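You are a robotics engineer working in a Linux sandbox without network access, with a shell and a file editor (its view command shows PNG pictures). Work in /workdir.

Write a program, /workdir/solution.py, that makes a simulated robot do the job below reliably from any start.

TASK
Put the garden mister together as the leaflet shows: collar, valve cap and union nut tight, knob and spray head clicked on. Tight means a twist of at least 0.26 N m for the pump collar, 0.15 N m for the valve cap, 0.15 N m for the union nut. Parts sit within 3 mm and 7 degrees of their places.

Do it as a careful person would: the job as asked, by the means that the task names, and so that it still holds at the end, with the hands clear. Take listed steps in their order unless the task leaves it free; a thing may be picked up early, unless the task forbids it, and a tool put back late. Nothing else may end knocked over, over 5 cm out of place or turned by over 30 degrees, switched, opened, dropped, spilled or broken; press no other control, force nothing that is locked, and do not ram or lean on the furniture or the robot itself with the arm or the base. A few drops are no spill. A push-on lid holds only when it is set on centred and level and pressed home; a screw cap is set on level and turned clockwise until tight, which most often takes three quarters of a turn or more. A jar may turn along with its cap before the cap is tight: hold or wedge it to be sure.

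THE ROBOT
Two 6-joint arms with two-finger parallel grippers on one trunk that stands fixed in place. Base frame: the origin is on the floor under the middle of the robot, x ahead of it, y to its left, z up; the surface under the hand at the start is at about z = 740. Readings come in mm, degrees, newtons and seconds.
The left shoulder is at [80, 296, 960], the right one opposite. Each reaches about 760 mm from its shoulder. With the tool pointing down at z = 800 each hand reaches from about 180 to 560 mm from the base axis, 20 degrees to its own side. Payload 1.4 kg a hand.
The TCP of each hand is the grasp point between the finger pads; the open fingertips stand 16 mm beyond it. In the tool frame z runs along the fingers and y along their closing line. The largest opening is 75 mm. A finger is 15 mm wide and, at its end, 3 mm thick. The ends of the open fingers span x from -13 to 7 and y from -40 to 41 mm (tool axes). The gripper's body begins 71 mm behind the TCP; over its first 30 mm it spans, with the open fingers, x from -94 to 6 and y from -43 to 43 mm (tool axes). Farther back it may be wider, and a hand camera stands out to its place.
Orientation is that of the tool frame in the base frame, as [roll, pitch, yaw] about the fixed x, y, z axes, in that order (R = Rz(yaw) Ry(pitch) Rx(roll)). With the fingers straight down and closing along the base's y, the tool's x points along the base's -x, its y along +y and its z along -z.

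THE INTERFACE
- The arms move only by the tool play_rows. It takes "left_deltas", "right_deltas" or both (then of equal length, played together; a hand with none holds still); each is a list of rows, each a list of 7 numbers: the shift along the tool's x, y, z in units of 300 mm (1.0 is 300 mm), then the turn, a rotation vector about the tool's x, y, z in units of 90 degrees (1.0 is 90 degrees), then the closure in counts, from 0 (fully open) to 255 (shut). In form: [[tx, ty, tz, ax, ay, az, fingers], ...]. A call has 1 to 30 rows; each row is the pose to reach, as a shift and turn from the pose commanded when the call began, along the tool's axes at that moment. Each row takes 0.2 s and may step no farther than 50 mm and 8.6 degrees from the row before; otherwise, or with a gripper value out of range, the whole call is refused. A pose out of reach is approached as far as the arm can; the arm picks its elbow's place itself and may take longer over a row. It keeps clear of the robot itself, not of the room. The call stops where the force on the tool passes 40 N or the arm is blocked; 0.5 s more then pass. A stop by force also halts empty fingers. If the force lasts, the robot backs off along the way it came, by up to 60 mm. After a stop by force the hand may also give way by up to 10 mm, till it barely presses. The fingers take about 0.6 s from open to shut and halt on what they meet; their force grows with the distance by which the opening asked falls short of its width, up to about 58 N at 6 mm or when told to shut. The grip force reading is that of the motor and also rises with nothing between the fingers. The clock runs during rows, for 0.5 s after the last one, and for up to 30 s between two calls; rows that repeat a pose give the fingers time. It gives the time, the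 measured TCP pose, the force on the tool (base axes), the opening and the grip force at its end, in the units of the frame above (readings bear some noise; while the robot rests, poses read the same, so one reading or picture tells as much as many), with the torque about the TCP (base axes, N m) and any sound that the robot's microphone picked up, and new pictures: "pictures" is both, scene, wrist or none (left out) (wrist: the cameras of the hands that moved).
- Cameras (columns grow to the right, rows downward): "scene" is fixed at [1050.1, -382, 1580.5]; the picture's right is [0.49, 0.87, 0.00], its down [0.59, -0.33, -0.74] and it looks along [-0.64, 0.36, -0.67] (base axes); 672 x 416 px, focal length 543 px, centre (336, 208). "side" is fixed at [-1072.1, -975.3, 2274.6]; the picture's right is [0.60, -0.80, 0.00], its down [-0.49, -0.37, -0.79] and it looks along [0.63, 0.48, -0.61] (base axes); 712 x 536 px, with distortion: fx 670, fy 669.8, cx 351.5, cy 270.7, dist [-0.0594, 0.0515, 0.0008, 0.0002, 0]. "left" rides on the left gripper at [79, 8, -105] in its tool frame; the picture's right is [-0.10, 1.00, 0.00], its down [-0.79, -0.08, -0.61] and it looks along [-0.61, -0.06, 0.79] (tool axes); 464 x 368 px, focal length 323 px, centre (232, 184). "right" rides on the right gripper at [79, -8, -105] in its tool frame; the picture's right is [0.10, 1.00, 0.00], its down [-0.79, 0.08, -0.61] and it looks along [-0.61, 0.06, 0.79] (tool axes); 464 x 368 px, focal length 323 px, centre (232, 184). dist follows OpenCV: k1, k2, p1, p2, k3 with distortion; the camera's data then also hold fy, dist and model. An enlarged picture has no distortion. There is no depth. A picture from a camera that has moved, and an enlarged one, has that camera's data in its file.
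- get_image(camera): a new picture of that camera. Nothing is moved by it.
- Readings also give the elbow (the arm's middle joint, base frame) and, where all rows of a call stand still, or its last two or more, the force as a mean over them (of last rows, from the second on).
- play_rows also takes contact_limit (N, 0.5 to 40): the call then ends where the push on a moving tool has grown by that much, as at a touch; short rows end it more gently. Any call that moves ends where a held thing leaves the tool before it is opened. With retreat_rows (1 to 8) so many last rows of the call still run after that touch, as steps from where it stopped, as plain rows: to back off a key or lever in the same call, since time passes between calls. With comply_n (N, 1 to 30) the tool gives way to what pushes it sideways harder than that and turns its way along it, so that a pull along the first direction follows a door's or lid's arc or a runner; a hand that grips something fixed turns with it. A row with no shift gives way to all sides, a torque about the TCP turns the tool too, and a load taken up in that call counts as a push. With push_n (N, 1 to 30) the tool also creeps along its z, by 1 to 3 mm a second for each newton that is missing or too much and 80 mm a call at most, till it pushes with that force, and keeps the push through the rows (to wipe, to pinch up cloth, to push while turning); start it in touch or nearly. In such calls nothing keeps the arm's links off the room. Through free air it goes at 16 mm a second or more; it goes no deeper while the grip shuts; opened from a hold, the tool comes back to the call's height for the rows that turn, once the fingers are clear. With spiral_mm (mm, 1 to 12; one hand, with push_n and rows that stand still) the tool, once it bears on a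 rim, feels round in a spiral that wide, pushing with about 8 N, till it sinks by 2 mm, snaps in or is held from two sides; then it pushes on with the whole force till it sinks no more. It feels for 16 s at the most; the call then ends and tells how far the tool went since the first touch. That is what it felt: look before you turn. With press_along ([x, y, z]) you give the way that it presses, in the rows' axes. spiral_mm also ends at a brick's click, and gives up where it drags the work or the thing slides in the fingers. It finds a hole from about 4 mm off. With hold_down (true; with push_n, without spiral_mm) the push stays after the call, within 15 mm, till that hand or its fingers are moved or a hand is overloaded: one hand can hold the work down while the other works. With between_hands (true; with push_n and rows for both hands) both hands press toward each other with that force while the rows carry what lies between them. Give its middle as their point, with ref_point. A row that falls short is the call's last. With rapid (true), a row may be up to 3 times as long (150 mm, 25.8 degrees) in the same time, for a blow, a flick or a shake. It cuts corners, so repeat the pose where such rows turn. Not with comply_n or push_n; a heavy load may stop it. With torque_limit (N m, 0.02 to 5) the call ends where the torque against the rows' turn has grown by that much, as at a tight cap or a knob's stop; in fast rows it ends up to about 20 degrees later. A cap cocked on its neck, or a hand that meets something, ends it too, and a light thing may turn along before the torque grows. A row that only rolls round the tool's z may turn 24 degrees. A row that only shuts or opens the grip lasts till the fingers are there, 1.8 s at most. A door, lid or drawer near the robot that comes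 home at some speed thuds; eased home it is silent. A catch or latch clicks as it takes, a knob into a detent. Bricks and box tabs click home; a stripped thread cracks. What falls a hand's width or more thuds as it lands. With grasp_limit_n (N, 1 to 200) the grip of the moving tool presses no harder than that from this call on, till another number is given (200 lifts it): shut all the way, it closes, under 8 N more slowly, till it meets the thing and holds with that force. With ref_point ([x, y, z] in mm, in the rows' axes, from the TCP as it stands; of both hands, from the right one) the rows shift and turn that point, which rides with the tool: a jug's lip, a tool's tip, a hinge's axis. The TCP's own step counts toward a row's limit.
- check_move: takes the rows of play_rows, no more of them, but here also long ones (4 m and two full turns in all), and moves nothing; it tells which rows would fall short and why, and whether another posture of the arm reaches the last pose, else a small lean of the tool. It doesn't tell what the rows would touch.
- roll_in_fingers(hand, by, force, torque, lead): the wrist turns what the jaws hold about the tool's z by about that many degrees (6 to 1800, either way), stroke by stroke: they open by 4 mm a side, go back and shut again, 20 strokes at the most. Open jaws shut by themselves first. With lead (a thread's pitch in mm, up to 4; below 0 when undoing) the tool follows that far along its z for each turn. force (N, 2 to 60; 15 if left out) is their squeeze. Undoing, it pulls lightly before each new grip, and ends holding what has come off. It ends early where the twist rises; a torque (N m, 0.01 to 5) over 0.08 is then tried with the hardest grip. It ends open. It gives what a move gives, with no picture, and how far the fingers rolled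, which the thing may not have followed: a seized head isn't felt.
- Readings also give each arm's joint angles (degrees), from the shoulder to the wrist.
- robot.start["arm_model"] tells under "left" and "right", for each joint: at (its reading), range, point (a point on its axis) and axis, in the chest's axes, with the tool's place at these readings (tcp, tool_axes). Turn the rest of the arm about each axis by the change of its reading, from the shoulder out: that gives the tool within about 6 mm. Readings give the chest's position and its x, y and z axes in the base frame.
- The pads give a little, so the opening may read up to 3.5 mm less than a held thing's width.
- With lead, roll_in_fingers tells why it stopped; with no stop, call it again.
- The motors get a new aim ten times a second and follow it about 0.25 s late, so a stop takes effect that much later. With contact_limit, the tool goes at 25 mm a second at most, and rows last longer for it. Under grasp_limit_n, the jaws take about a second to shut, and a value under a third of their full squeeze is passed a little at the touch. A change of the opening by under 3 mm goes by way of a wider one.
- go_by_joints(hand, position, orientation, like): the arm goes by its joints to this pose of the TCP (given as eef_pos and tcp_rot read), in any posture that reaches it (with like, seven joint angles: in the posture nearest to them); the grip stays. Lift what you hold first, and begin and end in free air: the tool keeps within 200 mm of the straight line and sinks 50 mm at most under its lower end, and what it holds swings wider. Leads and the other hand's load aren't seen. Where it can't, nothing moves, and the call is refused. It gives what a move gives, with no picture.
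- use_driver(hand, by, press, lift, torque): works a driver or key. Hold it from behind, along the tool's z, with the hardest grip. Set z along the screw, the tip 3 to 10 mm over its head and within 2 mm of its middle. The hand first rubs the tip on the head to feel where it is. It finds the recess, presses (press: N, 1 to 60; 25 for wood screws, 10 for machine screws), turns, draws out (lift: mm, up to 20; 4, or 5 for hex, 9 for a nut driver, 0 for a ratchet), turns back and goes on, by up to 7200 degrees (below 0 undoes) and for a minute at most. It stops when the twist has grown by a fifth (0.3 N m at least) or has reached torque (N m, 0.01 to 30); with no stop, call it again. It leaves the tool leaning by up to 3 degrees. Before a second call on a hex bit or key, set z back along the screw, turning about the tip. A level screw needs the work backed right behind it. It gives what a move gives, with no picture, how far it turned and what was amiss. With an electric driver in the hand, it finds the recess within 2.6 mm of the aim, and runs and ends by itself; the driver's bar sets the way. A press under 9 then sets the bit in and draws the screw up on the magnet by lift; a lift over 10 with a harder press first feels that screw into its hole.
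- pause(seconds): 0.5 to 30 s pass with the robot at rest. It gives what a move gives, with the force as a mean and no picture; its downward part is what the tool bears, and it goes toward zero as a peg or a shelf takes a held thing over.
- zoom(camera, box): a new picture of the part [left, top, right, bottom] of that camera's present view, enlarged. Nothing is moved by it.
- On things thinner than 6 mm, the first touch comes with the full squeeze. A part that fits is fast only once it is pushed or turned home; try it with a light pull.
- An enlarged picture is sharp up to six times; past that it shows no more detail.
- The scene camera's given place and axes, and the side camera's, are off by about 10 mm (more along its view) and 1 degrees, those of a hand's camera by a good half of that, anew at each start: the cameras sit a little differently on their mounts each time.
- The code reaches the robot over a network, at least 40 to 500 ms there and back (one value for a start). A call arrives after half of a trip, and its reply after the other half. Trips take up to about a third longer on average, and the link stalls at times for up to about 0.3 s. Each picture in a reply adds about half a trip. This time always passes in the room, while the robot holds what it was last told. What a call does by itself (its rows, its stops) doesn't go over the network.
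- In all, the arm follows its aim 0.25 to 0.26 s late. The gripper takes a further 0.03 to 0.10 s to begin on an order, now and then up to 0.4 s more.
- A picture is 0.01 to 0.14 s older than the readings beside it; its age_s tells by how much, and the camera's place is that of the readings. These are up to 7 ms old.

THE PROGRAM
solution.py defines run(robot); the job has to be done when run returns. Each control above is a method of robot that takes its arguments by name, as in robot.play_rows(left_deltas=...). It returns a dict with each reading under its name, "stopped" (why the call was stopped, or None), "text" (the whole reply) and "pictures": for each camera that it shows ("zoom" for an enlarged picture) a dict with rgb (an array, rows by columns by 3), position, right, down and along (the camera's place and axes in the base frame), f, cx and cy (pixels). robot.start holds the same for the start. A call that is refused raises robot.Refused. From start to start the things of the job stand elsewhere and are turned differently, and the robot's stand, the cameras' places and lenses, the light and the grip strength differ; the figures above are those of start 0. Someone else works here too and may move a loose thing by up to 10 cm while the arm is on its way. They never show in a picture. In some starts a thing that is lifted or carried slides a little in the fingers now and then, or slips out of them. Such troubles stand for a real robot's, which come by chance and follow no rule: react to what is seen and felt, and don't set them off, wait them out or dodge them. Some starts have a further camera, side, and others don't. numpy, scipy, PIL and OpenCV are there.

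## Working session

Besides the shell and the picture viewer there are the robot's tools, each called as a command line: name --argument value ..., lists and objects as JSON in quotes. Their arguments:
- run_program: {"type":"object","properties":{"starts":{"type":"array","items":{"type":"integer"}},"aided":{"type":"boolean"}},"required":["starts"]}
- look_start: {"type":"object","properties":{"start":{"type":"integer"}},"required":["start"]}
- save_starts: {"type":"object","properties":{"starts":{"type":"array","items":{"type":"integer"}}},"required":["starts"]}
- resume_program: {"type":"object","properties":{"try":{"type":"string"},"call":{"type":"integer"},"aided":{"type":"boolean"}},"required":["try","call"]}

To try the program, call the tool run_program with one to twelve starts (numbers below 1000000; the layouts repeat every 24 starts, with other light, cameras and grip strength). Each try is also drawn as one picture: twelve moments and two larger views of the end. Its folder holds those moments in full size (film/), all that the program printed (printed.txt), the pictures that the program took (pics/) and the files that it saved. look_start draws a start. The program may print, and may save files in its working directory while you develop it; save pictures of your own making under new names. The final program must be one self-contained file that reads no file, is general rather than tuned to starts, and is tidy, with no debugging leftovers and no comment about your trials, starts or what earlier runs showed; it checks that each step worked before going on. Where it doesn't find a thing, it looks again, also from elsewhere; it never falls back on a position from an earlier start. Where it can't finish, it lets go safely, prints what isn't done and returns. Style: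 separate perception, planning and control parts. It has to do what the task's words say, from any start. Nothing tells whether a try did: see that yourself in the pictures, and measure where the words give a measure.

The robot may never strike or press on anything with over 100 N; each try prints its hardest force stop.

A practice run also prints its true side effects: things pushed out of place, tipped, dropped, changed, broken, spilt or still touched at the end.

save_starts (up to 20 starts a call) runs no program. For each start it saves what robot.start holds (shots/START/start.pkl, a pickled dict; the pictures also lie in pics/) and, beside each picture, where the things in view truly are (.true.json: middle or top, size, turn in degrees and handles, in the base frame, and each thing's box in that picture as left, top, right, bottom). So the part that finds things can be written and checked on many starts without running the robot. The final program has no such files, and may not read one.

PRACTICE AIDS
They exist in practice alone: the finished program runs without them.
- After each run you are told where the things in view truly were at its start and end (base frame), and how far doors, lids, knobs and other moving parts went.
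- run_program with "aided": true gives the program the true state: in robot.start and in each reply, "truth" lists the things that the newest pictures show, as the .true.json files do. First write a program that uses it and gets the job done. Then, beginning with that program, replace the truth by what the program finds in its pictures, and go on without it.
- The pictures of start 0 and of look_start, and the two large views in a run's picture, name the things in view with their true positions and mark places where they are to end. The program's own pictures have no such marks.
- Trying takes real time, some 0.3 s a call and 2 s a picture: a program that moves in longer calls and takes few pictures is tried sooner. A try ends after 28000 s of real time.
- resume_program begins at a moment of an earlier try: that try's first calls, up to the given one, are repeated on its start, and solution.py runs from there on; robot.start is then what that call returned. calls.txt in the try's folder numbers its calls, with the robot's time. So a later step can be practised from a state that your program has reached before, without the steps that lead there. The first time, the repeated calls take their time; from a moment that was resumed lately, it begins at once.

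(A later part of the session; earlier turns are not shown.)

```bash
cd /workdir && cat src/e_*.py src/f_*.py
```

```text
# ======================================================================================
# Perception: finding parts that stand on the table
# ======================================================================================

WORK_AREA = np.array([[230, -680], [900, 680]])
COLOURS = ("red", "orange", "brass", "green", "white", "black", "steel")


def foot_level(kind):
    """The tank stands on the table, a loose part either there or in a tray."""
    return TABLE_Z if kind is TANK else (TABLE_Z + TRAY_Z) / 2


def ramp(value, zero, one):
    return np.clip((value - zero) / (one - zero), 0, 1)


def colour_maps(view):
    """For each colour, how well each pixel fits it."""
    red, green, blue = np.log(view.image + 8).transpose(2, 0, 1)
    warm, cool = red - green, blue - green
    light = np.maximum(np.maximum(red, green), blue)
    around = cv2.medianBlur(np.uint8(light * 45), 61) / np.float32(45)
    neutral = ramp(abs(warm - 0.05), 0.4, 0.2) * ramp(abs(cool + 0.03), 0.4, 0.22)
    glitter = np.sqrt(cv2.GaussianBlur((light - cv2.GaussianBlur(light, (0, 0), 2)) ** 2, (0, 0), 2))
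    return np.stack([
        ramp(warm, 0.35, 0.7) * ramp(cool, -0.7, -0.4),
        ramp(cool, -0.45, -0.8) * ramp(warm, -0.05, 0.1),
        ramp(cool - 0.3 * warm, -0.15, -0.55) * ramp(warm, -0.3, -0.1),
        ramp(warm + 1.5 * cool, -0.25, -0.6) * ramp(warm, -0.15, -0.35),
        neutral * ramp(light - around, -0.7, -0.2),
        ramp(light - around, -0.05, -0.45) * ramp(abs(warm), 0.55, 0.3) * ramp(abs(cool), 0.55, 0.3),
        ramp(glitter, 0.04, 0.14) * ramp(warm, 0.5, 0.25) * ramp(cool, -0.5, -0.25)])


@lru_cache(maxsize=None)
def template(kind, elevation_deg):
    """Points on the edges, on the faces and around a part's round shape, as seen from +x at that elevation."""
    elevation = elevation_deg * DEG
    eye = kind.centre + 350 * np.array([np.cos(elevation), 0, np.sin(elevation)])
    body = Body([(kind.shape, pose())], pose())
    points, tangents = body.outline(eye, 2)
    keep = np.linspace(0, len(points) - 1, 70).astype(int)
    angles = (np.arange(8) + 0.5) * np.pi / 4
    spots = np.concatenate([r * heading(angles) + z * UP for r, z, _ in kind.colours])
    colours = np.repeat([COLOURS.index(c) for _, _, c in kind.colours], len(angles))
    seen = ~body.blocks(eye, spots)
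    aside = unit(np.cross(tangents, eye - points))
    around = np.concatenate([points + side * 6 * aside for side in (-1, 1)])
    for shift in (0, 4, -4):
        around = around[~body.blocks(eye, 2 * (around + shift * unit(around - kind.centre)) - eye)]
    around = around[np.linspace(0, len(around) - 1, 24).astype(int)]
    return points[keep], tangents[keep], spots[seen], colours[seen], around


class Finder:
    """Scores places on the table by how well a part there would explain a picture's edges and colours."""

    def __init__(self, view):
        self.view, self.colours, self.edges = view, colour_maps(view), view.widened_edge_maps(3)
        self.clutter = self.edges.mean(0, keepdims=True)
        pixels = np.stack(np.meshgrid(*(np.arange(1.0, n, 2) for n in view.size)), -1)
        self.pixels = pixels.reshape(-1, 2)
        coarse = pixels[1::2, 1::2]
        clear = view.shows(view.eye + 260 * view.rays(coarse.reshape(-1, 2))).reshape(coarse.shape[:2])
        self.clear = cv2.resize(np.uint8(clear), tuple(view.size), interpolation=cv2.INTER_NEAREST)

    def mean(self, maps, layers, pixels):
        """Mean of the maps over each row of pixels; what cannot be seen counts for a little less."""
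        x, y = np.moveaxis(np.clip(pixels + 0.5, 0, self.view.size - 1).astype(int), -1, 0)
        clear = self.clear[y, x]
        return (maps[layers, y, x] * clear).sum(-1) / np.maximum(clear.sum(-1), 0.8 * clear.shape[-1])

    def score(self, kind, feet):
        view, scores = self.view, np.zeros(len(feet))
        to_eye = unit(view.eye - feet - kind.centre)
        poses = pose(feet, about(2, bearing(to_eye)))
        elevations = np.rint(np.arcsin(to_eye[:, 2]) / DEG / 8).astype(int) * 8
        for elevation in np.unique(elevations):
            points, tangents, spots, colours, around = template(kind, elevation)
            group = np.flatnonzero(elevations == elevation)
            colour = self.mean(self.colours, colours, view.project(apply(poses[group], spots)))
            group, colour = group[colour > 0.3], colour[colour > 0.3]
            pixels, ahead = (view.project(apply(poses[group], p)) for p in (points, points + tangents))
            edges = self.mean(self.edges, direction_bins(ahead - pixels), pixels)
            pixels = view.project(apply(poses[group], around))
            if kind.colours[0][2] != "white":
                colour -= 0.6 * self.mean(self.colours, colours[0], pixels)
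            scores[group] = np.sqrt(np.maximum(colour, 0)) * (edges - 0.5 * self.mean(self.clutter, 0, pixels))
        return scores

    def best_turn(self, kind, foot):
        """The pose and score of a part that is not round, turned so that its extras and marks fit best."""
        view = self.view
        poses = pose(foot, about(2, np.arange(0, 360, 3) * DEG))
        spots = np.array([m[:3] for m in kind.marks], float)
        colours = np.array([COLOURS.index(m[3]) for m in kind.marks])
        scores = sum(self.mean(self.colours, c, view.project(apply(poses, spots[colours == c])))
                     for c in np.unique(colours)) / 4
        for i in np.flatnonzero(scores > 0.5 * scores.max()):
            points, tangents = Body(kind.extras, poses[i]).outline(view.eye, 5)
            pixels = view.project(points)
            scores[i] += self.mean(self.edges, direction_bins(view.project(points + tangents) - pixels), pixels)
        return poses[scores.argmax()], scores.max()

    def find(self, kind, near=None, within=np.inf, count=3):
        """The best places as (score, pose)."""
        view, foot_z = self.view, foot_level(kind)
        rays = view.rays(self.pixels)
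        depth = (foot_z + kind.centre[2] - view.eye[2]) / np.minimum(rays[:, 2], -1e-3)
        feet = view.eye + depth[:, None] * rays - kind.centre
        keep = (depth > 60) & (depth < 650) & ((feet[:, :2] > WORK_AREA[0]) & (feet[:, :2] < WORK_AREA[1])).all(1)
        if near is not None:
            keep &= np.linalg.norm(feet[:, :2] - near[:2], axis=1) < within
        feet = feet[keep]
        scores, found = self.score(kind, feet), []
        while len(found) < count and scores.max(initial=0) > 0.2:
            score, foot = scores.max(), feet[scores.argmax()]
            T, turn_score = self.best_turn(kind, foot) if kind.marks else (pose(foot), score)
            found.append((np.sqrt(score * turn_score), T))
            scores[np.linalg.norm(feet - foot, axis=1) < 2 * kind.radius] = 0
        return sorted(found, key=lambda f: -f[0])


TRAY_SIZE, TRAY_RIM_Z = np.array([330.0, 260.0]), 753.0
LEAFLET_WIDTH = 420.0
LEAFLET = Block([(x, side * LEAFLET_WIDTH / 2, z) for side in (-1, 1) for x, z in ((0, 0), (185, 236), (185, 0))])


def find_furniture(finders, tank):
    """Poses of the two trays and of the leaflet's lower edge, from where the table's blue is covered."""
    cell = 3.0
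    x, y = np.meshgrid(np.arange(100, 1000, cell), np.arange(-780, 780, cell), indexing="ij")
    ground = np.stack([x, y, np.full_like(x, 747)], -1)
    blueness = {hand: np.full(x.shape, np.nan) for hand in HANDS}
    for finder in finders:
        view = finder.view
        pixels = view.project(ground).astype(np.float32)
        seen = (cv2.remap(finder.clear, pixels, None, cv2.INTER_NEAREST) > 0) & (unit(view.eye - ground)[..., 2] > 0.45)
        colour = np.log(cv2.remap(view.image, pixels, None, cv2.INTER_LINEAR) + 8)
        blueness[view.hand][seen] = np.fmax(blueness[view.hand], colour[..., 2] - colour[..., 0])[seen]
    covered = np.fmin(*(2 * ramp(b - np.nanpercentile(b[(x > 330) & (abs(y) < 560)], 70), -0.15, -0.4) - 1
                        for b in blueness.values()))
    covered = np.nan_to_num(covered).astype(np.float32)

    def best_place(half_size, allowed, open_back=False):
        found = []
        offsets = np.stack(np.meshgrid(*[np.arange(-85, 86) * cell] * 2, indexing="ij"), -1)
        for yaw in np.arange(-16, 17) * DEG:
            local = offsets @ about(2, yaw)[:2, :2]
            outside = (abs(local) - half_size).max(-1)
            kernel = -np.sign(outside) * (abs(outside) < 18) * (local[..., 0] < (0 if open_back else np.inf))
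            scores = np.where(allowed, cv2.filter2D(covered, -1, np.float32(kernel), borderType=cv2.BORDER_CONSTANT), -1e9)
            found.append((scores.max(), pose([x.flat[scores.argmax()], y.flat[scores.argmax()], TABLE_Z], about(2, yaw))))
        return max(found, key=lambda f: f[0])[1]

    trays = [best_place(TRAY_SIZE / 2, (side * (y - tank[1]) > 150) & (x < 700)) for side in (1, -1)]
    leaflet = best_place([50, LEAFLET_WIDTH / 2], (x > tank[0] + 130) & (abs(y - tank[1]) < 200), open_back=True)
    return trays, leaflet @ pose([-50, 0, 0])


# ======================================================================================
# Perception: the map of the parts, and the arms' errors that go with it
# ======================================================================================


@dataclass(eq=False)
class Landmark:
    """An upright part at one place: x, y, z of its foot and its turn."""

    kind: Kind
    state: np.ndarray

    @property
    def pose(self):
        return pose(self.state[:3], about(2, self.state[3]))

    @property
    def body(self):
        return self.kind.body(self.pose)


class Measurement:
    """A sighting in the camera's own axes, with weights that allow for the play in the arm."""

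    def __init__(self, landmark, sighting):
        view = sighting.view
        self.landmark, self.hand, self.joints = landmark, view.hand, view.joints
        self.pose = invert(view.camera) @ sighting.pose
        to_camera = np.kron(np.eye(2), view.camera[:3, :3].T)
        covariance = invert(sighting.information + invert(spread(100, 1)))
        self.offset = to_camera @ covariance @ sighting.pull
        ray = self.pose[:3, 3]
        play = spread(0.7 + 0.002 * np.linalg.norm(ray), 0.5 * DEG)
        play[:3, :3] += 0.008 ** 2 * np.outer(ray, ray)
        self.weights = invert(np.linalg.cholesky(to_camera @ covariance @ to_camera.T + play))


class Scene:
    """Where the loose parts stand. Every sighting also sharpens the models of the arms."""

    def __init__(self):
        self.arms = {hand: ArmModel(hand) for hand in HANDS}
        self.standing = {}
        self.measurements = []
        self.trays, self.socket_tray, self.leaflet = [], None, None
        self.fitted = {}
        self.lost_at = None

    def floor(self, point):
        """The height of the table or tray under a point."""
        return TRAY_Z if any((abs(apply(invert(T), point[:3])[:2]) < TRAY_SIZE / 2).all() for T in self.trays) else TABLE_Z

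    def place(self, kind, T):
        self.standing[kind] = Landmark(kind, np.append(T[:3, 3], bearing(T[:3, 0]) if kind.marks else 0))

    @property
    def tank(self):
        return self.standing[TANK].pose

    def poses(self):
        """All parts that are not in a hand, by kind."""
        return {**{kind: mark.pose for kind, mark in self.standing.items()},
                **{kind: self.tank @ seat for kind, seat in self.fitted.items()}}

    def mister(self, without=None):
        """The tank with what has been fitted to it."""
        return Body(TANK.body(pose()).pieces + [(shape, seat @ T) for kind, seat in self.fitted.items() if kind is not without
                                                for shape, T in kind.body(pose()).pieces], self.tank)

    def top_ring(self, port, below=np.inf):
        """Points, in the tank's axes, just around the highest rim at a port."""
        shapes = [(kind.shape, seat[2, 3]) for kind, seat in self.fitted.items() if abs(seat[0, 3] - port) < 5]
        rims = np.concatenate([shape.profile + [0, height] for shape, height in shapes + [(PORTS[port], 0)]])
        rims = rims[rims[:, 1] < below]
        top = rims[:, 1].max()
        return [port, 0, top + 0.5] + rims[rims[:, 1] > top - 2, 0].max() * heading(np.arange(12) * np.pi / 6)

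    def forget(self, kind):
        """Drops a part from the map, with the measurements that may not have been of it."""
        mark = self.standing.pop(kind, None)
        self.measurements = [m for m in self.measurements if m.landmark is not mark]

    def note(self, kind, sighting):
        self.measurements.append(Measurement(self.standing[kind], sighting))

    def camera(self, hand, joints):
        return self.arms[hand].tool(joints) @ self.arms[hand].mount

    def solve(self, rounds=4, views=()):
        """Adjusts the arms' errors and the landmarks to all measurements, giving outliers little weight."""
        data = self.measurements
        marks = list(dict.fromkeys(m.landmark for m in data))
        mark_of = np.array([marks.index(m.landmark) for m in data])
        hand_of = np.array([HANDS.index(m.hand) for m in data])
        joints, seen, offsets, weights = (np.array([getattr(m, key) for m in data])
                                          for key in ("joints", "pose", "offset", "weights"))
        errors, states = np.array([self.arms[h].errors for h in HANDS]), np.array([m.state for m in marks])
        spreads = [[50, 50, 0.6 if self.trays or m.kind is TANK else 2.2, 0.2 if m.kind.marks else 1e-4] for m in marks]
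        stiffness = np.concatenate([ArmModel.ERROR_SPREAD] * 2 + spreads) ** -2.0
        floors = np.array([self.floor(m.state) if self.trays else foot_level(m.kind) for m in marks])

        def residuals(errors, states):
            cameras = np.empty((len(data), 4, 4))
            for i, arm in enumerate(self.arms.values()):
                cameras[hand_of == i] = arm.tool(joints[hand_of == i], errors[i]) @ arm.mount
            expected = invert(cameras) @ pose(states[:, :3], about(2, states[:, 3]))[mark_of]
            return np.einsum("nij,nj->ni", weights, twist_between(seen, expected) - offsets)

        for _ in range(rounds):
            r, rows = residuals(errors, states), np.arange(len(data))
            J = np.zeros((len(data), 6, len(stiffness)))
            for i, nudge in enumerate(np.eye(errors.shape[1]) * 1e-5):
                J[rows, :, hand_of * len(nudge) + i] = (residuals(errors + nudge, states) - r) * 1e5
            for i, nudge in enumerate(np.eye(4) * 1e-5):
                J[rows, :, errors.size + mark_of * 4 + i] = (residuals(errors, states + nudge) - r) * 1e5
            misfit = (r ** 2).sum(1)
            trust = np.repeat(1 / (1 + misfit / max(9, 2 * np.median(misfit))), 6)
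            J = J.reshape(len(trust), -1)
            off = np.concatenate([(errors - ArmModel.USUAL_ERRORS).ravel(), np.outer(states[:, 2] - floors, [0, 0, 1, 0]).ravel()])
            step = np.linalg.solve((J.T * trust) @ J + np.diag(stiffness), -J.T @ (trust * r.ravel()) - stiffness * off)
            errors = errors + step[:errors.size].reshape(errors.shape)
            states = states + step[errors.size:].reshape(states.shape)
        for arm, e in zip(self.arms.values(), errors):
            arm.errors = e
        for mark, state in zip(marks, states):
            mark.state = state
        for view in views:
            view.move_to(self.camera(view.hand, view.joints))


def picture_prior(view, kind, T, doubt):
    """The covariance of a pose that was read off this picture, with the camera's pose in doubt by that angle."""
    centre = apply(T, kind.centre)
    ray = centre - view.eye
    prior = spread(0.004 * np.linalg.norm(ray), doubt, spin=4 * DEG if kind.marks else 1e-3)
    prior[:3, :3] += (0.01 + 0.6 * doubt) ** 2 * np.outer(ray, ray)
    lever = carry(centre, T[:3, 3])
    return lever @ prior @ lever.T


class Hint:
    """A place where one picture suggests a part. It follows the picture's camera when that is corrected."""

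    def __init__(self, kind, score, view, T):
        self.kind, self.score, self.view, self.local = kind, score, view, invert(view.camera) @ T

    @property
    def pose(self):
        kind, eye, T = self.kind, self.view.eye, self.view.camera @ self.local
        ray = apply(T, kind.centre) - eye
        centre = eye + ray * (foot_level(kind) + kind.centre[2] - eye[2]) / ray[2]
        return pose(centre - kind.centre, about(2, bearing(T[:3, 0]) if kind.marks else 0))


def hints_in(finder, kinds):
    return [Hint(kind, score, finder.view, T) for kind in kinds for score, T in finder.find(kind) if score > 0.3]


def unexplained(hints, body, footprint=None):
    """The hints that neither lie behind a body nor stand within the footprint of its points."""
    middles = [apply(hint.pose, hint.kind.centre) for hint in hints]
    return [hint for hint, middle in zip(hints, middles) if not body.blocks(hint.view.eye, middle[None])[0]
            and (footprint is None or np.linalg.norm((footprint - middle)[:, :2], axis=1).min() > 7)]


def likeliest(hints, radius):
    """The hint that most speaks for. The spring glints like many things, so it comes last."""
    feet = np.array([hint.pose[:3, 3] for hint in hints])
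    kinds, views = (np.array([id(getattr(hint, key)) for hint in hints]) for key in ("kind", "view"))
    ranges = np.linalg.norm(feet - [hint.view.eye for hint in hints], axis=1)
    weights = np.array([max(hint.score - (0.5 if hint.kind is TANK else 0.3), 0.01) ** 2 * (0.05 if hint.kind is SPRING else 1)
                        for hint in hints]) * ramp(ranges, 850, 200).clip(0.02)
    agree = (np.linalg.norm(feet - feet[:, None], axis=-1) < radius) & (kinds == kinds[:, None])
    return hints[(sum((agree * weights)[:, views == view].max(1) for view in np.unique(views)) + weights).argmax()]


def left_open(hints, kind, T):
    """The hints that still count once a part is known to be at T."""
    return unexplained([hint for hint in hints if hint.kind is not kind], kind.body(T), apply(T, kind.cloud))


def note_everywhere(scene, kind, finders, radius, doubt):
    """Notes a placed part in all pictures that show it."""
    for finder in finders:
        for score, T in finder.find(kind, scene.standing[kind].state, radius, 1):
            if score > (0.6 if kind is TANK else 0.35 + 0.003 * radius):
                seen = sight(finder.view, kind.body(T), picture_prior(finder.view, kind, T, doubt))
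                if seen and seen.quality > 0.4:
                    scene.note(kind, seen)


def calibrate(scene, finders, hints):
    """Fits the arms' errors to the likeliest places of the parts, and finds the furniture."""
    for radius, doubt in ((45, 3 * DEG), (18, 1 * DEG)):
        scene.standing, scene.measurements, rest = {}, [], hints
        while rest:
            best = likeliest(rest, radius)
            scene.place(best.kind, best.pose)
            note_everywhere(scene, best.kind, finders, radius, doubt)
            rest = left_open(rest, best.kind, best.pose)
        if TANK not in scene.standing or len(scene.measurements) < 8:
            raise Trouble("too few parts show in the pictures")
        scene.solve(10, [finder.view for finder in finders])
        scene.trays, scene.leaflet = find_furniture(finders, scene.standing[TANK].state)
        hints = unexplained(hints, Body([(LEAFLET, pose())], scene.leaflet))
    scene.socket_tray = scene.trays[1]


GRIP_DOUBT = np.r_[2, 0.4, 2, np.array([0.7, 3, 0.7]) * DEG]  # of a part in the fingers, as a twist in the tool's axes
SLIDE_DOUBT = np.r_[5, 1.5, 5, np.array([5, 12, 9]) * DEG]


class Alignment:
    """How a held part truly lies to a spot on the mister.

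    The unknowns are three twists: of the holding arm and of the watching arm about the spot, and of the part in the
    fingers about its foot. Each camera ties the held part to the mister across its line of sight.
    """

    def __init__(self, hand, spot, kind, grip):
        self.hand, self.spot, self.kind, self.first_grip = hand, spot, kind, grip
        to_part = np.kron(np.eye(2), grip[:3, :3].T) @ carry(PINCH, grip[:3, 3])
        in_fingers = to_part @ np.diag(np.square(GRIP_DOUBT)) @ to_part.T
        in_fingers[5, 5] += (3 * DEG if kind.marks else 0) ** 2
        self.prior = block_diag(*[spread(3.5, 0.4 * DEG, 2, 1.2 * DEG)] * 2, in_fingers)
        self.state, self.covariance, self.evidence = np.zeros(18), self.prior, {}

    def motion(self, twist):
        return moved(pose(self.spot), twist) @ pose(-self.spot)

    @property
    def grip(self):
        return self.first_grip @ moved(pose(), self.state[12:])

    def part(self, tool):
        """Where the held part is when the arm's model has the tool at that pose."""
        return self.motion(self.state[:6]) @ tool @ self.grip

    def tool_for(self, T):
        """The opposite: the tool pose that brings the held part to T."""
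        return invert(self.motion(self.state[:6])) @ T @ invert(self.grip)

    def seen_by(self, hand):
        """What carries a true pose to where that hand's camera sees it."""
        return invert(self.motion(self.state[:6] if hand == self.hand else self.state[6:12]))

    def take_in(self, label, view, mister, tool):
        """Sights the mister and the held part in a view; a later view with the same label replaces it.

        Returns whether each of the two was seen.
        """
        found = []
        for of_part in (False, True):
            bodies = [Body(body.pieces, self.seen_by(view.hand) @ body.pose) for body in (mister, self.kind.body(self.part(tool)))]
            T, effect = tool @ self.grip, np.zeros((6, 18))
            effect[:, :12] = np.kron([[-1, 0] if view.hand == self.hand else [0, -1]], np.eye(6))
            if of_part:
                effect[:, :6] += np.eye(6)
                effect[:, 12:] = carry(T[:3, 3], self.spot) @ np.kron(np.eye(2), T[:3, :3])
            body = bodies.pop(of_part).about(self.spot)
            seen = sight(view, body, 1.5 * effect @ self.covariance @ effect.T + spread(0.8, 0.3 * DEG), bodies)
            found.append(seen is not None and seen.quality > (0.38 * self.kind.clarity if of_part else 0.33))
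            self.evidence.pop((label, view.hand, of_part), None)
            if found[-1]:
                covariance, ray = invert(seen.information + invert(spread(100, 1))), self.spot - view.eye
                twist = effect @ self.state + twist_between(body.pose, seen.pose) + covariance @ seen.pull
                covariance = covariance + spread(0.12 + 70 / view.f, 0.4 * DEG) + block_diag(np.outer(ray, ray) * 1e-4, 0, 0, 0)
                self.evidence[label, view.hand, of_part] = effect.T @ invert(covariance) @ np.column_stack([effect, twist])
            total = sum(self.evidence.values(), np.zeros((18, 19)))
            self.covariance = invert(invert(self.prior) + total[:, :18])
            self.state = self.covariance @ total[:, 18]
        return found
```

```bash
cd /workdir && cat src/g_*.py src/h_*.py src/i_*.py
```

```text
# ======================================================================================
# Planning: clearance and routes
# ======================================================================================

LINK_RADIUS = 45.0
TRUNK = np.concatenate([box([x], np.arange(-450, 451, 15), np.arange(low, high, 15)) for x, low, high in
                        ((162, TABLE_Z, 905), (125, 905, 1020))])
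SOCKETS = ((100, 70, 10, 31), (10, 70, 10, 11), (-20, -46, 13, 11))  # x, y, radius and height, on the tray of the dip tube


class Solids:
    """A hand, with what it holds, as convex pieces in the tool frame. The fingertips may come closest to things."""

    def __init__(self, hand, opening, load=None):
        pieces = hand_pieces(hand, opening)
        margins = [0, 0, 2, 2] + [5] * (len(pieces) - 4)
        if load is not None:
            pieces, margins = pieces + [load], margins + [0]
        blocks = [Block(piece, margin) for piece, margin in zip(pieces, margins)]
        self.hand, self.corners = hand, np.concatenate(pieces)
        self.drops = np.repeat(margins, [len(piece) for piece in pieces]) + np.where(np.arange(len(self.corners)) < 16, -30, 0)
        self.planes = np.concatenate([block.planes for block in blocks])
        self.starts = np.cumsum([0] + [len(block.planes) for block in blocks[:-1]])
        self.bounds = self.corners.min(0) - 40, self.corners.max(0) + 40

    def gap(self, points):
        points = points[((points > self.bounds[0]) & (points < self.bounds[1])).all(1)]
        if not len(points):
            return np.inf
        return np.maximum.reduceat(points @ self.planes[:, :3].T + self.planes[:, 3], self.starts, axis=1).min()


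def load_corners(kind, grip):
    """Corners of a prism around a held part, in the tool frame."""
    ring = 1.08 * kind.radius * heading(np.arange(8) * np.pi / 4)
    return apply(grip, np.concatenate([ring, ring + kind.height * UP, [m[:3] for m in kind.marks] or ring]))


@lru_cache(maxsize=None)
def hand_cloud(hand, opening):
    pieces = hand_pieces(hand, opening)
    return np.concatenate(pieces + [thinned(np.concatenate([Block(piece).surface(10) for piece in pieces]), 14)])


def arm_cloud(arm, q, opening):
    """Points all over an arm and its hand."""
    bones = skeleton(arm.hand, q)
    balls = np.concatenate([np.linspace(a, b, 8) for a, b in zip(bones[:-1], bones[1:])])
    around = LINK_RADIUS * unit(box(*[(-1, 1e-3, 1)] * 3))
    return np.concatenate([(balls[:, None] + around).reshape(-1, 3), apply(arm.tool(q), hand_cloud(arm.hand, round(opening)))])


def furniture_cloud(scene):
    points = [TRUNK]
    outline = box((-0.5, 0.5), (-0.5, 0.5), (0,))[[0, 1, 3, 2, 0]]
    for tray in scene.trays:
        for inset, z in ((0, TRAY_RIM_Z), (8, TRAY_RIM_Z), (0, TRAY_Z + 3), (8, TRAY_Z + 3)):
            corners = outline * np.append(TRAY_SIZE - inset, 0) + (z - TABLE_Z) * UP
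            points += [apply(tray, np.linspace(a, b, 80)) for a, b in zip(corners[:-1], corners[1:])]
    if scene.leaflet is not None:
        points.append(apply(scene.leaflet, thinned(LEAFLET.surface(8), 12)))
    for x, y, radius, height in SOCKETS:
        points.append(apply(scene.socket_tray, Lathe((radius, 0), (radius, height), (4, height)).surface(5) + [x, y, 4]))
    return np.concatenate(points)


class Room:
    """What an arm has to keep clear of: the table, the things on it, and points of the other arm."""

    def __init__(self, scene, without=(), other_arm=np.zeros((0, 3)), arm_margin=14):
        parts = [apply(T, kind.cloud) for kind, T in scene.poses().items() if kind not in without]
        self.arms, self.other_arm, self.arm_margin = scene.arms, other_arm, arm_margin
        self.points = np.concatenate([furniture_cloud(scene)] + parts)
        self.tall = self.points[(self.points[:, 2] > 800) & (self.points[:, 0] > 170)][::3]

    def clearance(self, solids, joints):
        """The least gap, up to 30 mm, at each of some joint angles."""
        joints = np.atleast_2d(joints)
        poses, gaps = self.arms[solids.hand].tool(joints), []
        for T, bones in zip(poses, skeleton(solids.hand, joints)):
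            local, gap = invert(T), (apply(T, solids.corners)[:, 2] - solids.drops).min() - TRAY_Z
            for points, tall, margin in ((self.points, self.tall, 0), (self.other_arm, self.other_arm, self.arm_margin)):
                gap = min(gap, solids.gap(apply(local, points)) - margin)
                for a, b in zip(bones[1:-1], bones[2:]) if len(tall) else ():
                    nearest = a + np.clip((tall - a) @ (b - a) / ((b - a) @ (b - a)), 0, 1)[:, None] * (b - a)
                    gap = min(gap, np.sqrt(((tall - nearest) ** 2).sum(1).min()) - LINK_RADIUS - margin)
            gaps.append(min(gap, 30))
        return np.array(gaps)


def stance(hand, azimuth, reach, height, turn=0, tilt=15):
    """A tool pose given about the arm's base, in degrees that count towards the arm's own side."""
    side = outward(hand) * DEG
    position = arm_base(hand) * [1, 1, 0] + reach * heading(azimuth * side) + height * UP
    return pose(position, hand_rotation((azimuth + turn) * side, tilt * DEG))


def parked(hand):
    return inverse(hand, stance(hand, 35, 280, 1040))


def plan_route(room, solids, start, goal):
    """Stops on a way by the joints. The gap it keeps grows with the distance from either end."""
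    arm = room.arms[solids.hand]
    ends, end_gaps = arm.tool(np.array([start, goal]))[:, :3, 3], room.clearance(solids, [start, goal])

    def free(stops):
        for a, b in zip(stops[:-1], stops[1:]):
            joints = np.linspace(a, b, int(abs(b - a).max() / (1.5 * DEG)) + 2)
            away = np.linalg.norm(arm.tool(joints)[:, None, :3, 3] - ends, axis=-1)
            needed = np.minimum((np.minimum(end_gaps, 8) + 0.15 * away).min(1), 18) - 1.5
            if any((room.clearance(solids, joints[k::4]) < needed[k::4]).any() for k in range(min(4, len(joints)))):
                return False
        return True

    def raised(q, fraction):
        return q + fraction * (inverse(solids.hand, stance(solids.hand, 0, 300, 1090)) - q) * [0, 1, 1, 1, 1, 0]

    rng = np.random.default_rng(0)
    routes = [[]] + [[raised(start, a), raised(goal, b)] for a, b in sorted(
        ((a, b) for a in (0, 0.2, 0.4, 0.7, 1) for b in (0, 0.2, 0.4, 0.7, 1) if a + b), key=sum)]
    routes += [[np.clip(raised(q, rng.random()) + rng.normal(0, 12 * DEG, 6), JOINT_LOW + 0.1, JOINT_HIGH - 0.1)
                for q in (start, goal)] for _ in range(80)]
    for stops in routes:
        if free([start, *stops, goal]):
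            return [*stops, goal]
    raise Trouble("there is no free way for the arm")


# ======================================================================================
# Planning: grasps, screwing strokes and viewpoints
# ======================================================================================
# A hand takes an upright part with its closing line level. Its tilt stays the same from pick to place; its yaw is free.

FINGERTIP = np.array([[7.0, 0, 16.3], [-4.0, 0, 16.3]])
TILTS = np.arange(0, 61, 5) * DEG
YAWS = np.arange(-175, 180, 5) * DEG
BACK_OFF = 70.0
PINNING_SPOTS = np.concatenate([box((-73, 73), (-28, 28), (TANK_TOP,)), box((-42, 42), (-31, 31), (TANK_TOP,))])
PINNING_FORCE, SCREWING_FORCE = 15.0, 4.0


def grasp_poses(foot, low, yaws, tilt, aside=0.0):
    """Tool poses whose fingers reach down to `low` above a part's foot, with its axis `aside` along the closing line."""
    R = hand_rotation(yaws, tilt)
    drop = -((FINGERTIP - PINCH) @ hand_rotation(0.0, tilt)[2]).min()
    return pose(foot + (low + drop) * UP - R @ (PINCH + [0, aside, 0]), R)


def backed(T, way=BACK_OFF):
    return T @ pose([0, 0, -way])


def stack_top(scene, step):
    """The height of the highest thing at a step's port."""
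    return scene.top_ring(step.port)[0, 2] - 0.5


def ease(room, solids, paths, least_gap=1.5):
    """How well each path of tool poses (n, k, 4, 4) can be followed: 0 at best, minus infinity if not at all."""
    arm = room.arms[solids.hand]
    slack, scores = arm.slack(paths).min(1), np.full(len(paths), -np.inf)
    for i in np.flatnonzero(slack > 1 * DEG):
        joints = arm.joints(paths[i])
        gap = room.clearance(solids, joints[0]).min()
        gap = min(gap, room.clearance(solids, joints[1:]).min(initial=30)) if gap > least_gap else gap
        if gap > least_gap:
            scores[i] = -4 * ramp(gap, 9, 0) ** 2 - 2 * ramp(slack[i], 25 * DEG, 0) ** 2 - 0.3 * joints[0, 4] ** 2
    return scores


@dataclass
class Pinning:
    """Shut fingers that bear on a spot on top of the tank, given in the tank's axes."""

    hand: str
    spot: np.ndarray
    yaw: float
    tilt: float

    def tool(self, tank):
        return grasp_poses(apply(tank, self.spot), 0, self.yaw, self.tilt)


@dataclass
class Stroke:
    """A sweep of one hand, clockwise from one yaw to another, while the other hand pins the tank down."""

    hand: str
    tilt: float
    first_yaw: float
    last_yaw: float
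    pinning: Pinning
    score: float


def can_press(arm, tools, force):
    aims = bent(arm.hand, arm.joints(tools), -force * UP)
    return (np.minimum(aims - JOINT_LOW, JOINT_HIGH - aims).min(-1) > 3 * DEG) & (arm.slack(tools) > 4 * DEG)


def plan_pinnings(room, scene, step, hand):
    """For each spot far from a step's port, the pinning that leaves most room for the other arm."""
    arm, solids, port = scene.arms[hand], Solids(hand, 0), apply(scene.tank, step.place()[:3, 3])
    others_way = np.linspace(port + 60 * UP, (port + arm_base(other(hand))) / 2 + 220 * UP, 6)
    yaws, tilts = (a.ravel() for a in np.meshgrid(YAWS[::2], TILTS[2:]))
    found = []
    for spot in PINNING_SPOTS[abs(PINNING_SPOTS[:, 0] - step.port) > 70]:
        tools = np.concatenate([grasp_poses(apply(scene.tank, spot), 0, YAWS[::2], tilt) for tilt in TILTS[2:]])
        points = np.concatenate([apply(tools, solids.corners[32:]), skeleton(hand, arm.joints(tools))[:, 1:]], 1)
        gaps = np.linalg.norm(points[:, :, None] - others_way, axis=-1)
        scores = np.where(can_press(arm, tools, PINNING_FORCE), -np.log(np.mean(gaps ** -6.0, (1, 2))) / 6 - 0.2 * tilts, -np.inf)
        for i in np.argsort(-scores)[:np.isfinite(scores).sum()]:
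            if np.isfinite(ease(room, solids, shifted(tools[i], np.outer([6, 20, 50], UP))[None], 5)):
                found.append((scores[i], Pinning(hand, spot, yaws[i], tilts[i])))
                break
    return [pinning for _, pinning in sorted(found, key=lambda f: -f[0])[:3]]


def plan_stroke(scene, step):
    """The best sweep with which to screw a part down, or None."""
    options = []
    for hand in HANDS:
        arm, solids = scene.arms[hand], Solids(hand, min(step.width + 12, FULL_OPENING))
        for pinning in plan_pinnings(Room(scene), scene, step, other(hand)):
            helper = scene.arms[pinning.hand]
            room = Room(scene, [step.kind], arm_cloud(helper, helper.joints(pinning.tool(scene.tank)), 0), 2)
            for tilt in TILTS:
                if options and max(stroke.score for stroke in options) > -tilt / (40 * DEG):
                    break
                tools = grasp_poses(apply(scene.tank, step.place()[:3, 3]), step.low, YAWS, tilt)
                scores = ease(room, solids, np.stack([tools, backed(tools, 20), backed(tools)], 1), 3)
                scores[~can_press(arm, tools, SCREWING_FORCE)] = -np.inf
                for i in np.flatnonzero(np.isfinite(scores)):
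                    for j in range(max(i - 24, 0), i - 3):
                        score = 0.5 * scores[j:i + 1].min() - 120 * DEG / (YAWS[i] - YAWS[j]) + 1 - tilt / (40 * DEG)
                        options += [Stroke(hand, tilt, YAWS[i], YAWS[j], pinning, score)] * bool(np.isfinite(score))
    return max(options, key=lambda stroke: stroke.score, default=None)


def plan_viewpoint(room, hand, spot, features, screens, other_eye=None):
    """Joint angles from which a hand's camera sees the features near a spot well, and across the other camera's view."""
    arm = room.arms[hand]
    yaw, tilt, right, down, reach = (a.ravel() for a in np.meshgrid(
        YAWS[::2], np.arange(0, 60, 12) * DEG, (-0.45, 0, 0.45), (-0.38, -0.22), (210, 260, 320, 400)))
    R = hand_rotation(yaw, tilt)
    rays = np.einsum("nij,nj->ni", R @ arm.mount[:3, :3], unit(np.stack([right, down, np.ones_like(right)], -1)))
    eyes = spot - reach[:, None] * rays
    tools = pose(eyes - R @ arm.mount[:3, 3], R)
    information = (np.eye(3) - rays[:, None] * rays[..., None]) / (reach[:, None, None] + 200) ** 2 + 1e-7 * np.eye(3)
    if other_eye is not None:
        information += (np.eye(3) - np.outer(*[unit(spot - other_eye)] * 2)) / 350 ** 2
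    scores = -np.log(np.trace(invert(information), axis1=1, axis2=2)) / 2 - 1.5 * (np.arcsin(-rays[:, 2]) - 33 * DEG) ** 2
    scores[arm.slack(tools) < 6 * DEG] = -np.inf
    solids, best = Solids(hand, 3), (-np.inf, None)
    for i in np.argsort(-scores):
        if scores[i] <= best[0]:
            break
        hidden = [np.mean([body.blocks(eyes[i], points) for body in screens], 0).astype(bool).mean() for points in features]
        score = scores[i] + 1.2 * np.log(1.02 - np.array(hidden)).mean() - 0.03
        if score > best[0] and room.clearance(solids, arm.joints(tools[i]))[0] > 15:
            best = score, arm.joints(tools[i])
    return best[1]


# ======================================================================================
# Planning: how to carry a part to the mister, if need be by way of the table
# ======================================================================================

SPINS = pose(np.zeros((len(YAWS), 3)), about(2, YAWS))
PUTTING_SPOTS = box(np.arange(320, 621, 20), np.arange(-480, 481, 20), (0,))
UPRIGHT_TILTS, LYING_TILTS, FAR_TILTS = range(0, 76, 5), range(60, 121, 10), range(50, 71, 5)


@dataclass(eq=False)
class Hold:
    """A way to have a part between the fingers: tool poses in the part's axes, all around it."""

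    hand: str
    tools: np.ndarray
    width: float
    cost: float = 0.0


@lru_cache(maxsize=None)
def body_holds(step, low, tilts, roll=0):
    """Holds across a part's round shape. With a roll about their length, the fingers reach it from farther off."""
    rolled = turned(pose(), roll * DEG * UP, PINCH)
    return [Hold(hand, SPINS @ grasp_poses(np.zeros(3), low, 0, tilt * DEG, aside) @ rolled, step.width, tilt / 30 + abs(roll) / 12)
            for tilt in tilts for hand in HANDS for aside in {step.wall, -step.wall}]


def nozzle_holds(tilts):
    """Holds across the spray head's nozzle."""
    for tilt in tilts:
        along = hand_rotation(YAWS, tilt * DEG)[..., 2]
        for side in (-1, 1):
            closing = side * unit(np.cross(along, [1, 0, 0]))
            R = np.stack([np.cross(closing, along), closing, along], -1)
            yield from (Hold(hand, pose(NOZZLE_MIDDLE - R @ (PINCH - 3 * UP), R), 12.5, tilt / 30 + 2) for hand in HANDS)


@dataclass
class Taking:
    """How to take a loose part, and whether it can go to the mister in that grip."""

    hand: str
    tool: np.ndarray  # in the part's axes
    width: float
    opening: float
    score: float
    final: bool


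@dataclass
class Load:
    """A part in a hand."""

    kind: Kind
    grip: np.ndarray  # its pose in the tool's axes
    width: float
    final: bool


def lifting_height(scene, step, T):
    """How far a part at T has to rise to come free of its socket or of the mister."""
    if T[2, 3] > TRAY_Z + 15:
        return TABLE_Z + stack_top(scene, step) + 25 - T[2, 3]
    return 45 if step.kind is TUBE else 30


class CarryPlanner:
    """Scores are given for each of a hold's tool poses."""

    def __init__(self, scene, step):
        self.scene, self.step, self.kind, self.room = scene, step, step.kind, Room(scene, without=[step.kind])
        self.seat = scene.tank @ step.place(step.set_on)
        self.mister_scores = {}

    def on_mister(self, hold, least_gap=1.5):
        if hold not in self.mister_scores:
            tools, rise = self.seat @ hold.tools, lifting_height(self.scene, self.step, self.seat) * UP
            paths = np.stack([tools, shifted(tools, rise / 2), shifted(tools, rise), backed(tools, 20), backed(tools)], 1)
            self.mister_scores[hold] = ease(self.room, Solids(hold.hand, hold.width + 9), paths, least_gap)
        return self.mister_scores[hold]

    def on_table(self, hold, T, opening):
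        tools, solids = T @ hold.tools, Solids(hold.hand, opening)
        lift = shifted(tools, lifting_height(self.scene, self.step, T) * UP)
        paths = np.stack([tools, backed(tools, 15), backed(tools, 40), backed(tools), lift], 1)
        paths[apply(tools, solids.corners[:16])[..., 2].min(-1) < self.scene.floor(T[:3, 3]) + 1] = pose()
        return ease(self.room, solids, paths)

    def fits(self, hold, opening, index):
        """Whether the open fingers pass the part and the closing ones meet it only where they should."""
        points = apply(invert(hold.tools[index]), self.kind.cloud)
        return Solids(hold.hand, opening).gap(points) > 1 and not (
            self.kind.marks and Solids(hold.hand, hold.width + 2).gap(points) < 0)

    def takings(self, hold, T):
        """The openings with which a part at T can be taken, each with its scores."""
        for room, cost in ((16, 0), (9, 0.7)):
            opening = min(hold.width + room, FULL_OPENING)
            scores = self.on_table(hold, T, opening) - cost - hold.cost
            for i in np.flatnonzero(np.isfinite(scores)):
                scores[i] = scores[i] if self.fits(hold, opening, i) else -np.inf
            if np.isfinite(scores).any():
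                yield opening, scores
                if scores.max() > -hold.cost - 0.7:
                    return

    def best_taking(self, holds, T, final):
        best = None
        for hold in sorted(holds, key=lambda hold: hold.cost):
            if best and best.score > -hold.cost:
                break
            onward = self.on_mister(hold) if final else np.zeros(1)
            for opening, scores in self.takings(hold, T) if np.isfinite(onward).any() else ():
                scores = scores + (onward if self.kind.marks else onward.max())
                if scores.max() > (best.score if best else -np.inf):
                    best = Taking(hold.hand, hold.tools[scores.argmax()], hold.width, opening, scores.max(), final)
        return best

    def direct(self, T):
        """The best way to take a part at T that also serves on the mister, or None."""
        return self.best_taking(body_holds(self.step, self.step.low, UPRIGHT_TILTS if T[2, 2] > 0.9 else LYING_TILTS), T, True)

    def anyhow(self, T):
        """The best way to take a part at T at all, or None."""
        step, high = self.step, max(self.step.low, self.kind.height - 8)
        tilts = UPRIGHT_TILTS if T[2, 2] > 0.9 else LYING_TILTS
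        level = [hold for low in {step.low, high} for hold in body_holds(step, low, tilts)]
        far = [hold for roll in range(-60, 61, 12) for hold in body_holds(step, high, FAR_TILTS, roll)]
        return self.best_taking(level, T, False) or self.best_taking(
            far + list(nozzle_holds(FAR_TILTS) if self.kind is HEAD else ()), T, False)

    def placing(self, hand, load):
        """The pose on the mister to which a held part is best brought, or None."""
        hold = Hold(hand, (SPINS if not self.kind.marks else pose()[None]) @ invert(load.grip), load.width)
        scores = self.on_mister(hold, -1)
        return self.seat @ hold.tools[scores.argmax()] @ load.grip if np.isfinite(scores).any() else None

    def spots(self, hand):
        """A few free places on the table: in easy reach of that hand, and of both."""
        spots = PUTTING_SPOTS + np.outer([self.scene.floor(spot) for spot in PUTTING_SPOTS], UP)
        free = cKDTree(self.room.points[:, :2]).query(spots[:, :2])[0] - self.kind.radius
        found = []
        for hands, reach in (([hand], 470), ([hand], 570), (HANDS, 470), ([hand], 370), (HANDS, 570), ([hand], 630)):
            off = np.max([abs(np.linalg.norm((spots - arm_base(h))[:, :2], axis=1) - reach) for h in hands], 0)
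            found.append((np.minimum(free, 70) - 0.3 * off - 1000 * (free < 14)).argmax())
        return [pose(spots[i]) for i in dict.fromkeys(found) if free[i] >= 14]

    def putting_down(self, hand, load):
        """The pose on the table to which a held part is best brought for a new grip, or None."""
        hold, options = Hold(hand, SPINS @ invert(load.grip), load.width), []
        for spot in self.spots(hand):
            scores = self.on_table(hold, spot, min(load.width + 12, FULL_OPENING))
            while np.isfinite(scores).any():
                i = scores.argmax()
                options.append((scores[i], spot @ SPINS[i]))
                scores[abs(wrap(YAWS - YAWS[i])) < (28 * DEG if self.kind.marks else np.inf)] = -np.inf
        best_total, best = -np.inf, None
        for score, T in sorted(options, key=lambda option: -option[0])[:24]:
            if score - 1 > best_total:
                onward = self.direct(T)
                total = score + (onward.score if onward else -50)
                best_total, best = (total, T) if total > best_total else (best_total, best)
        return best


def plan_taking(scene, step, choosy):
    """How to take a loose part, or None. If choosy, a part that stands well is rather put down once than carried awkwardly."""
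    planner, T = CarryPlanner(scene, step), scene.standing[step.kind].pose
    direct = planner.direct(T)
    if direct and (direct.score > -4.5 or not choosy or step.kind in (TUBE, RISER)):
        return direct
    relay = planner.anyhow(T)
    return relay if relay and (not direct or relay.score > direct.score + 2.5) else direct
```

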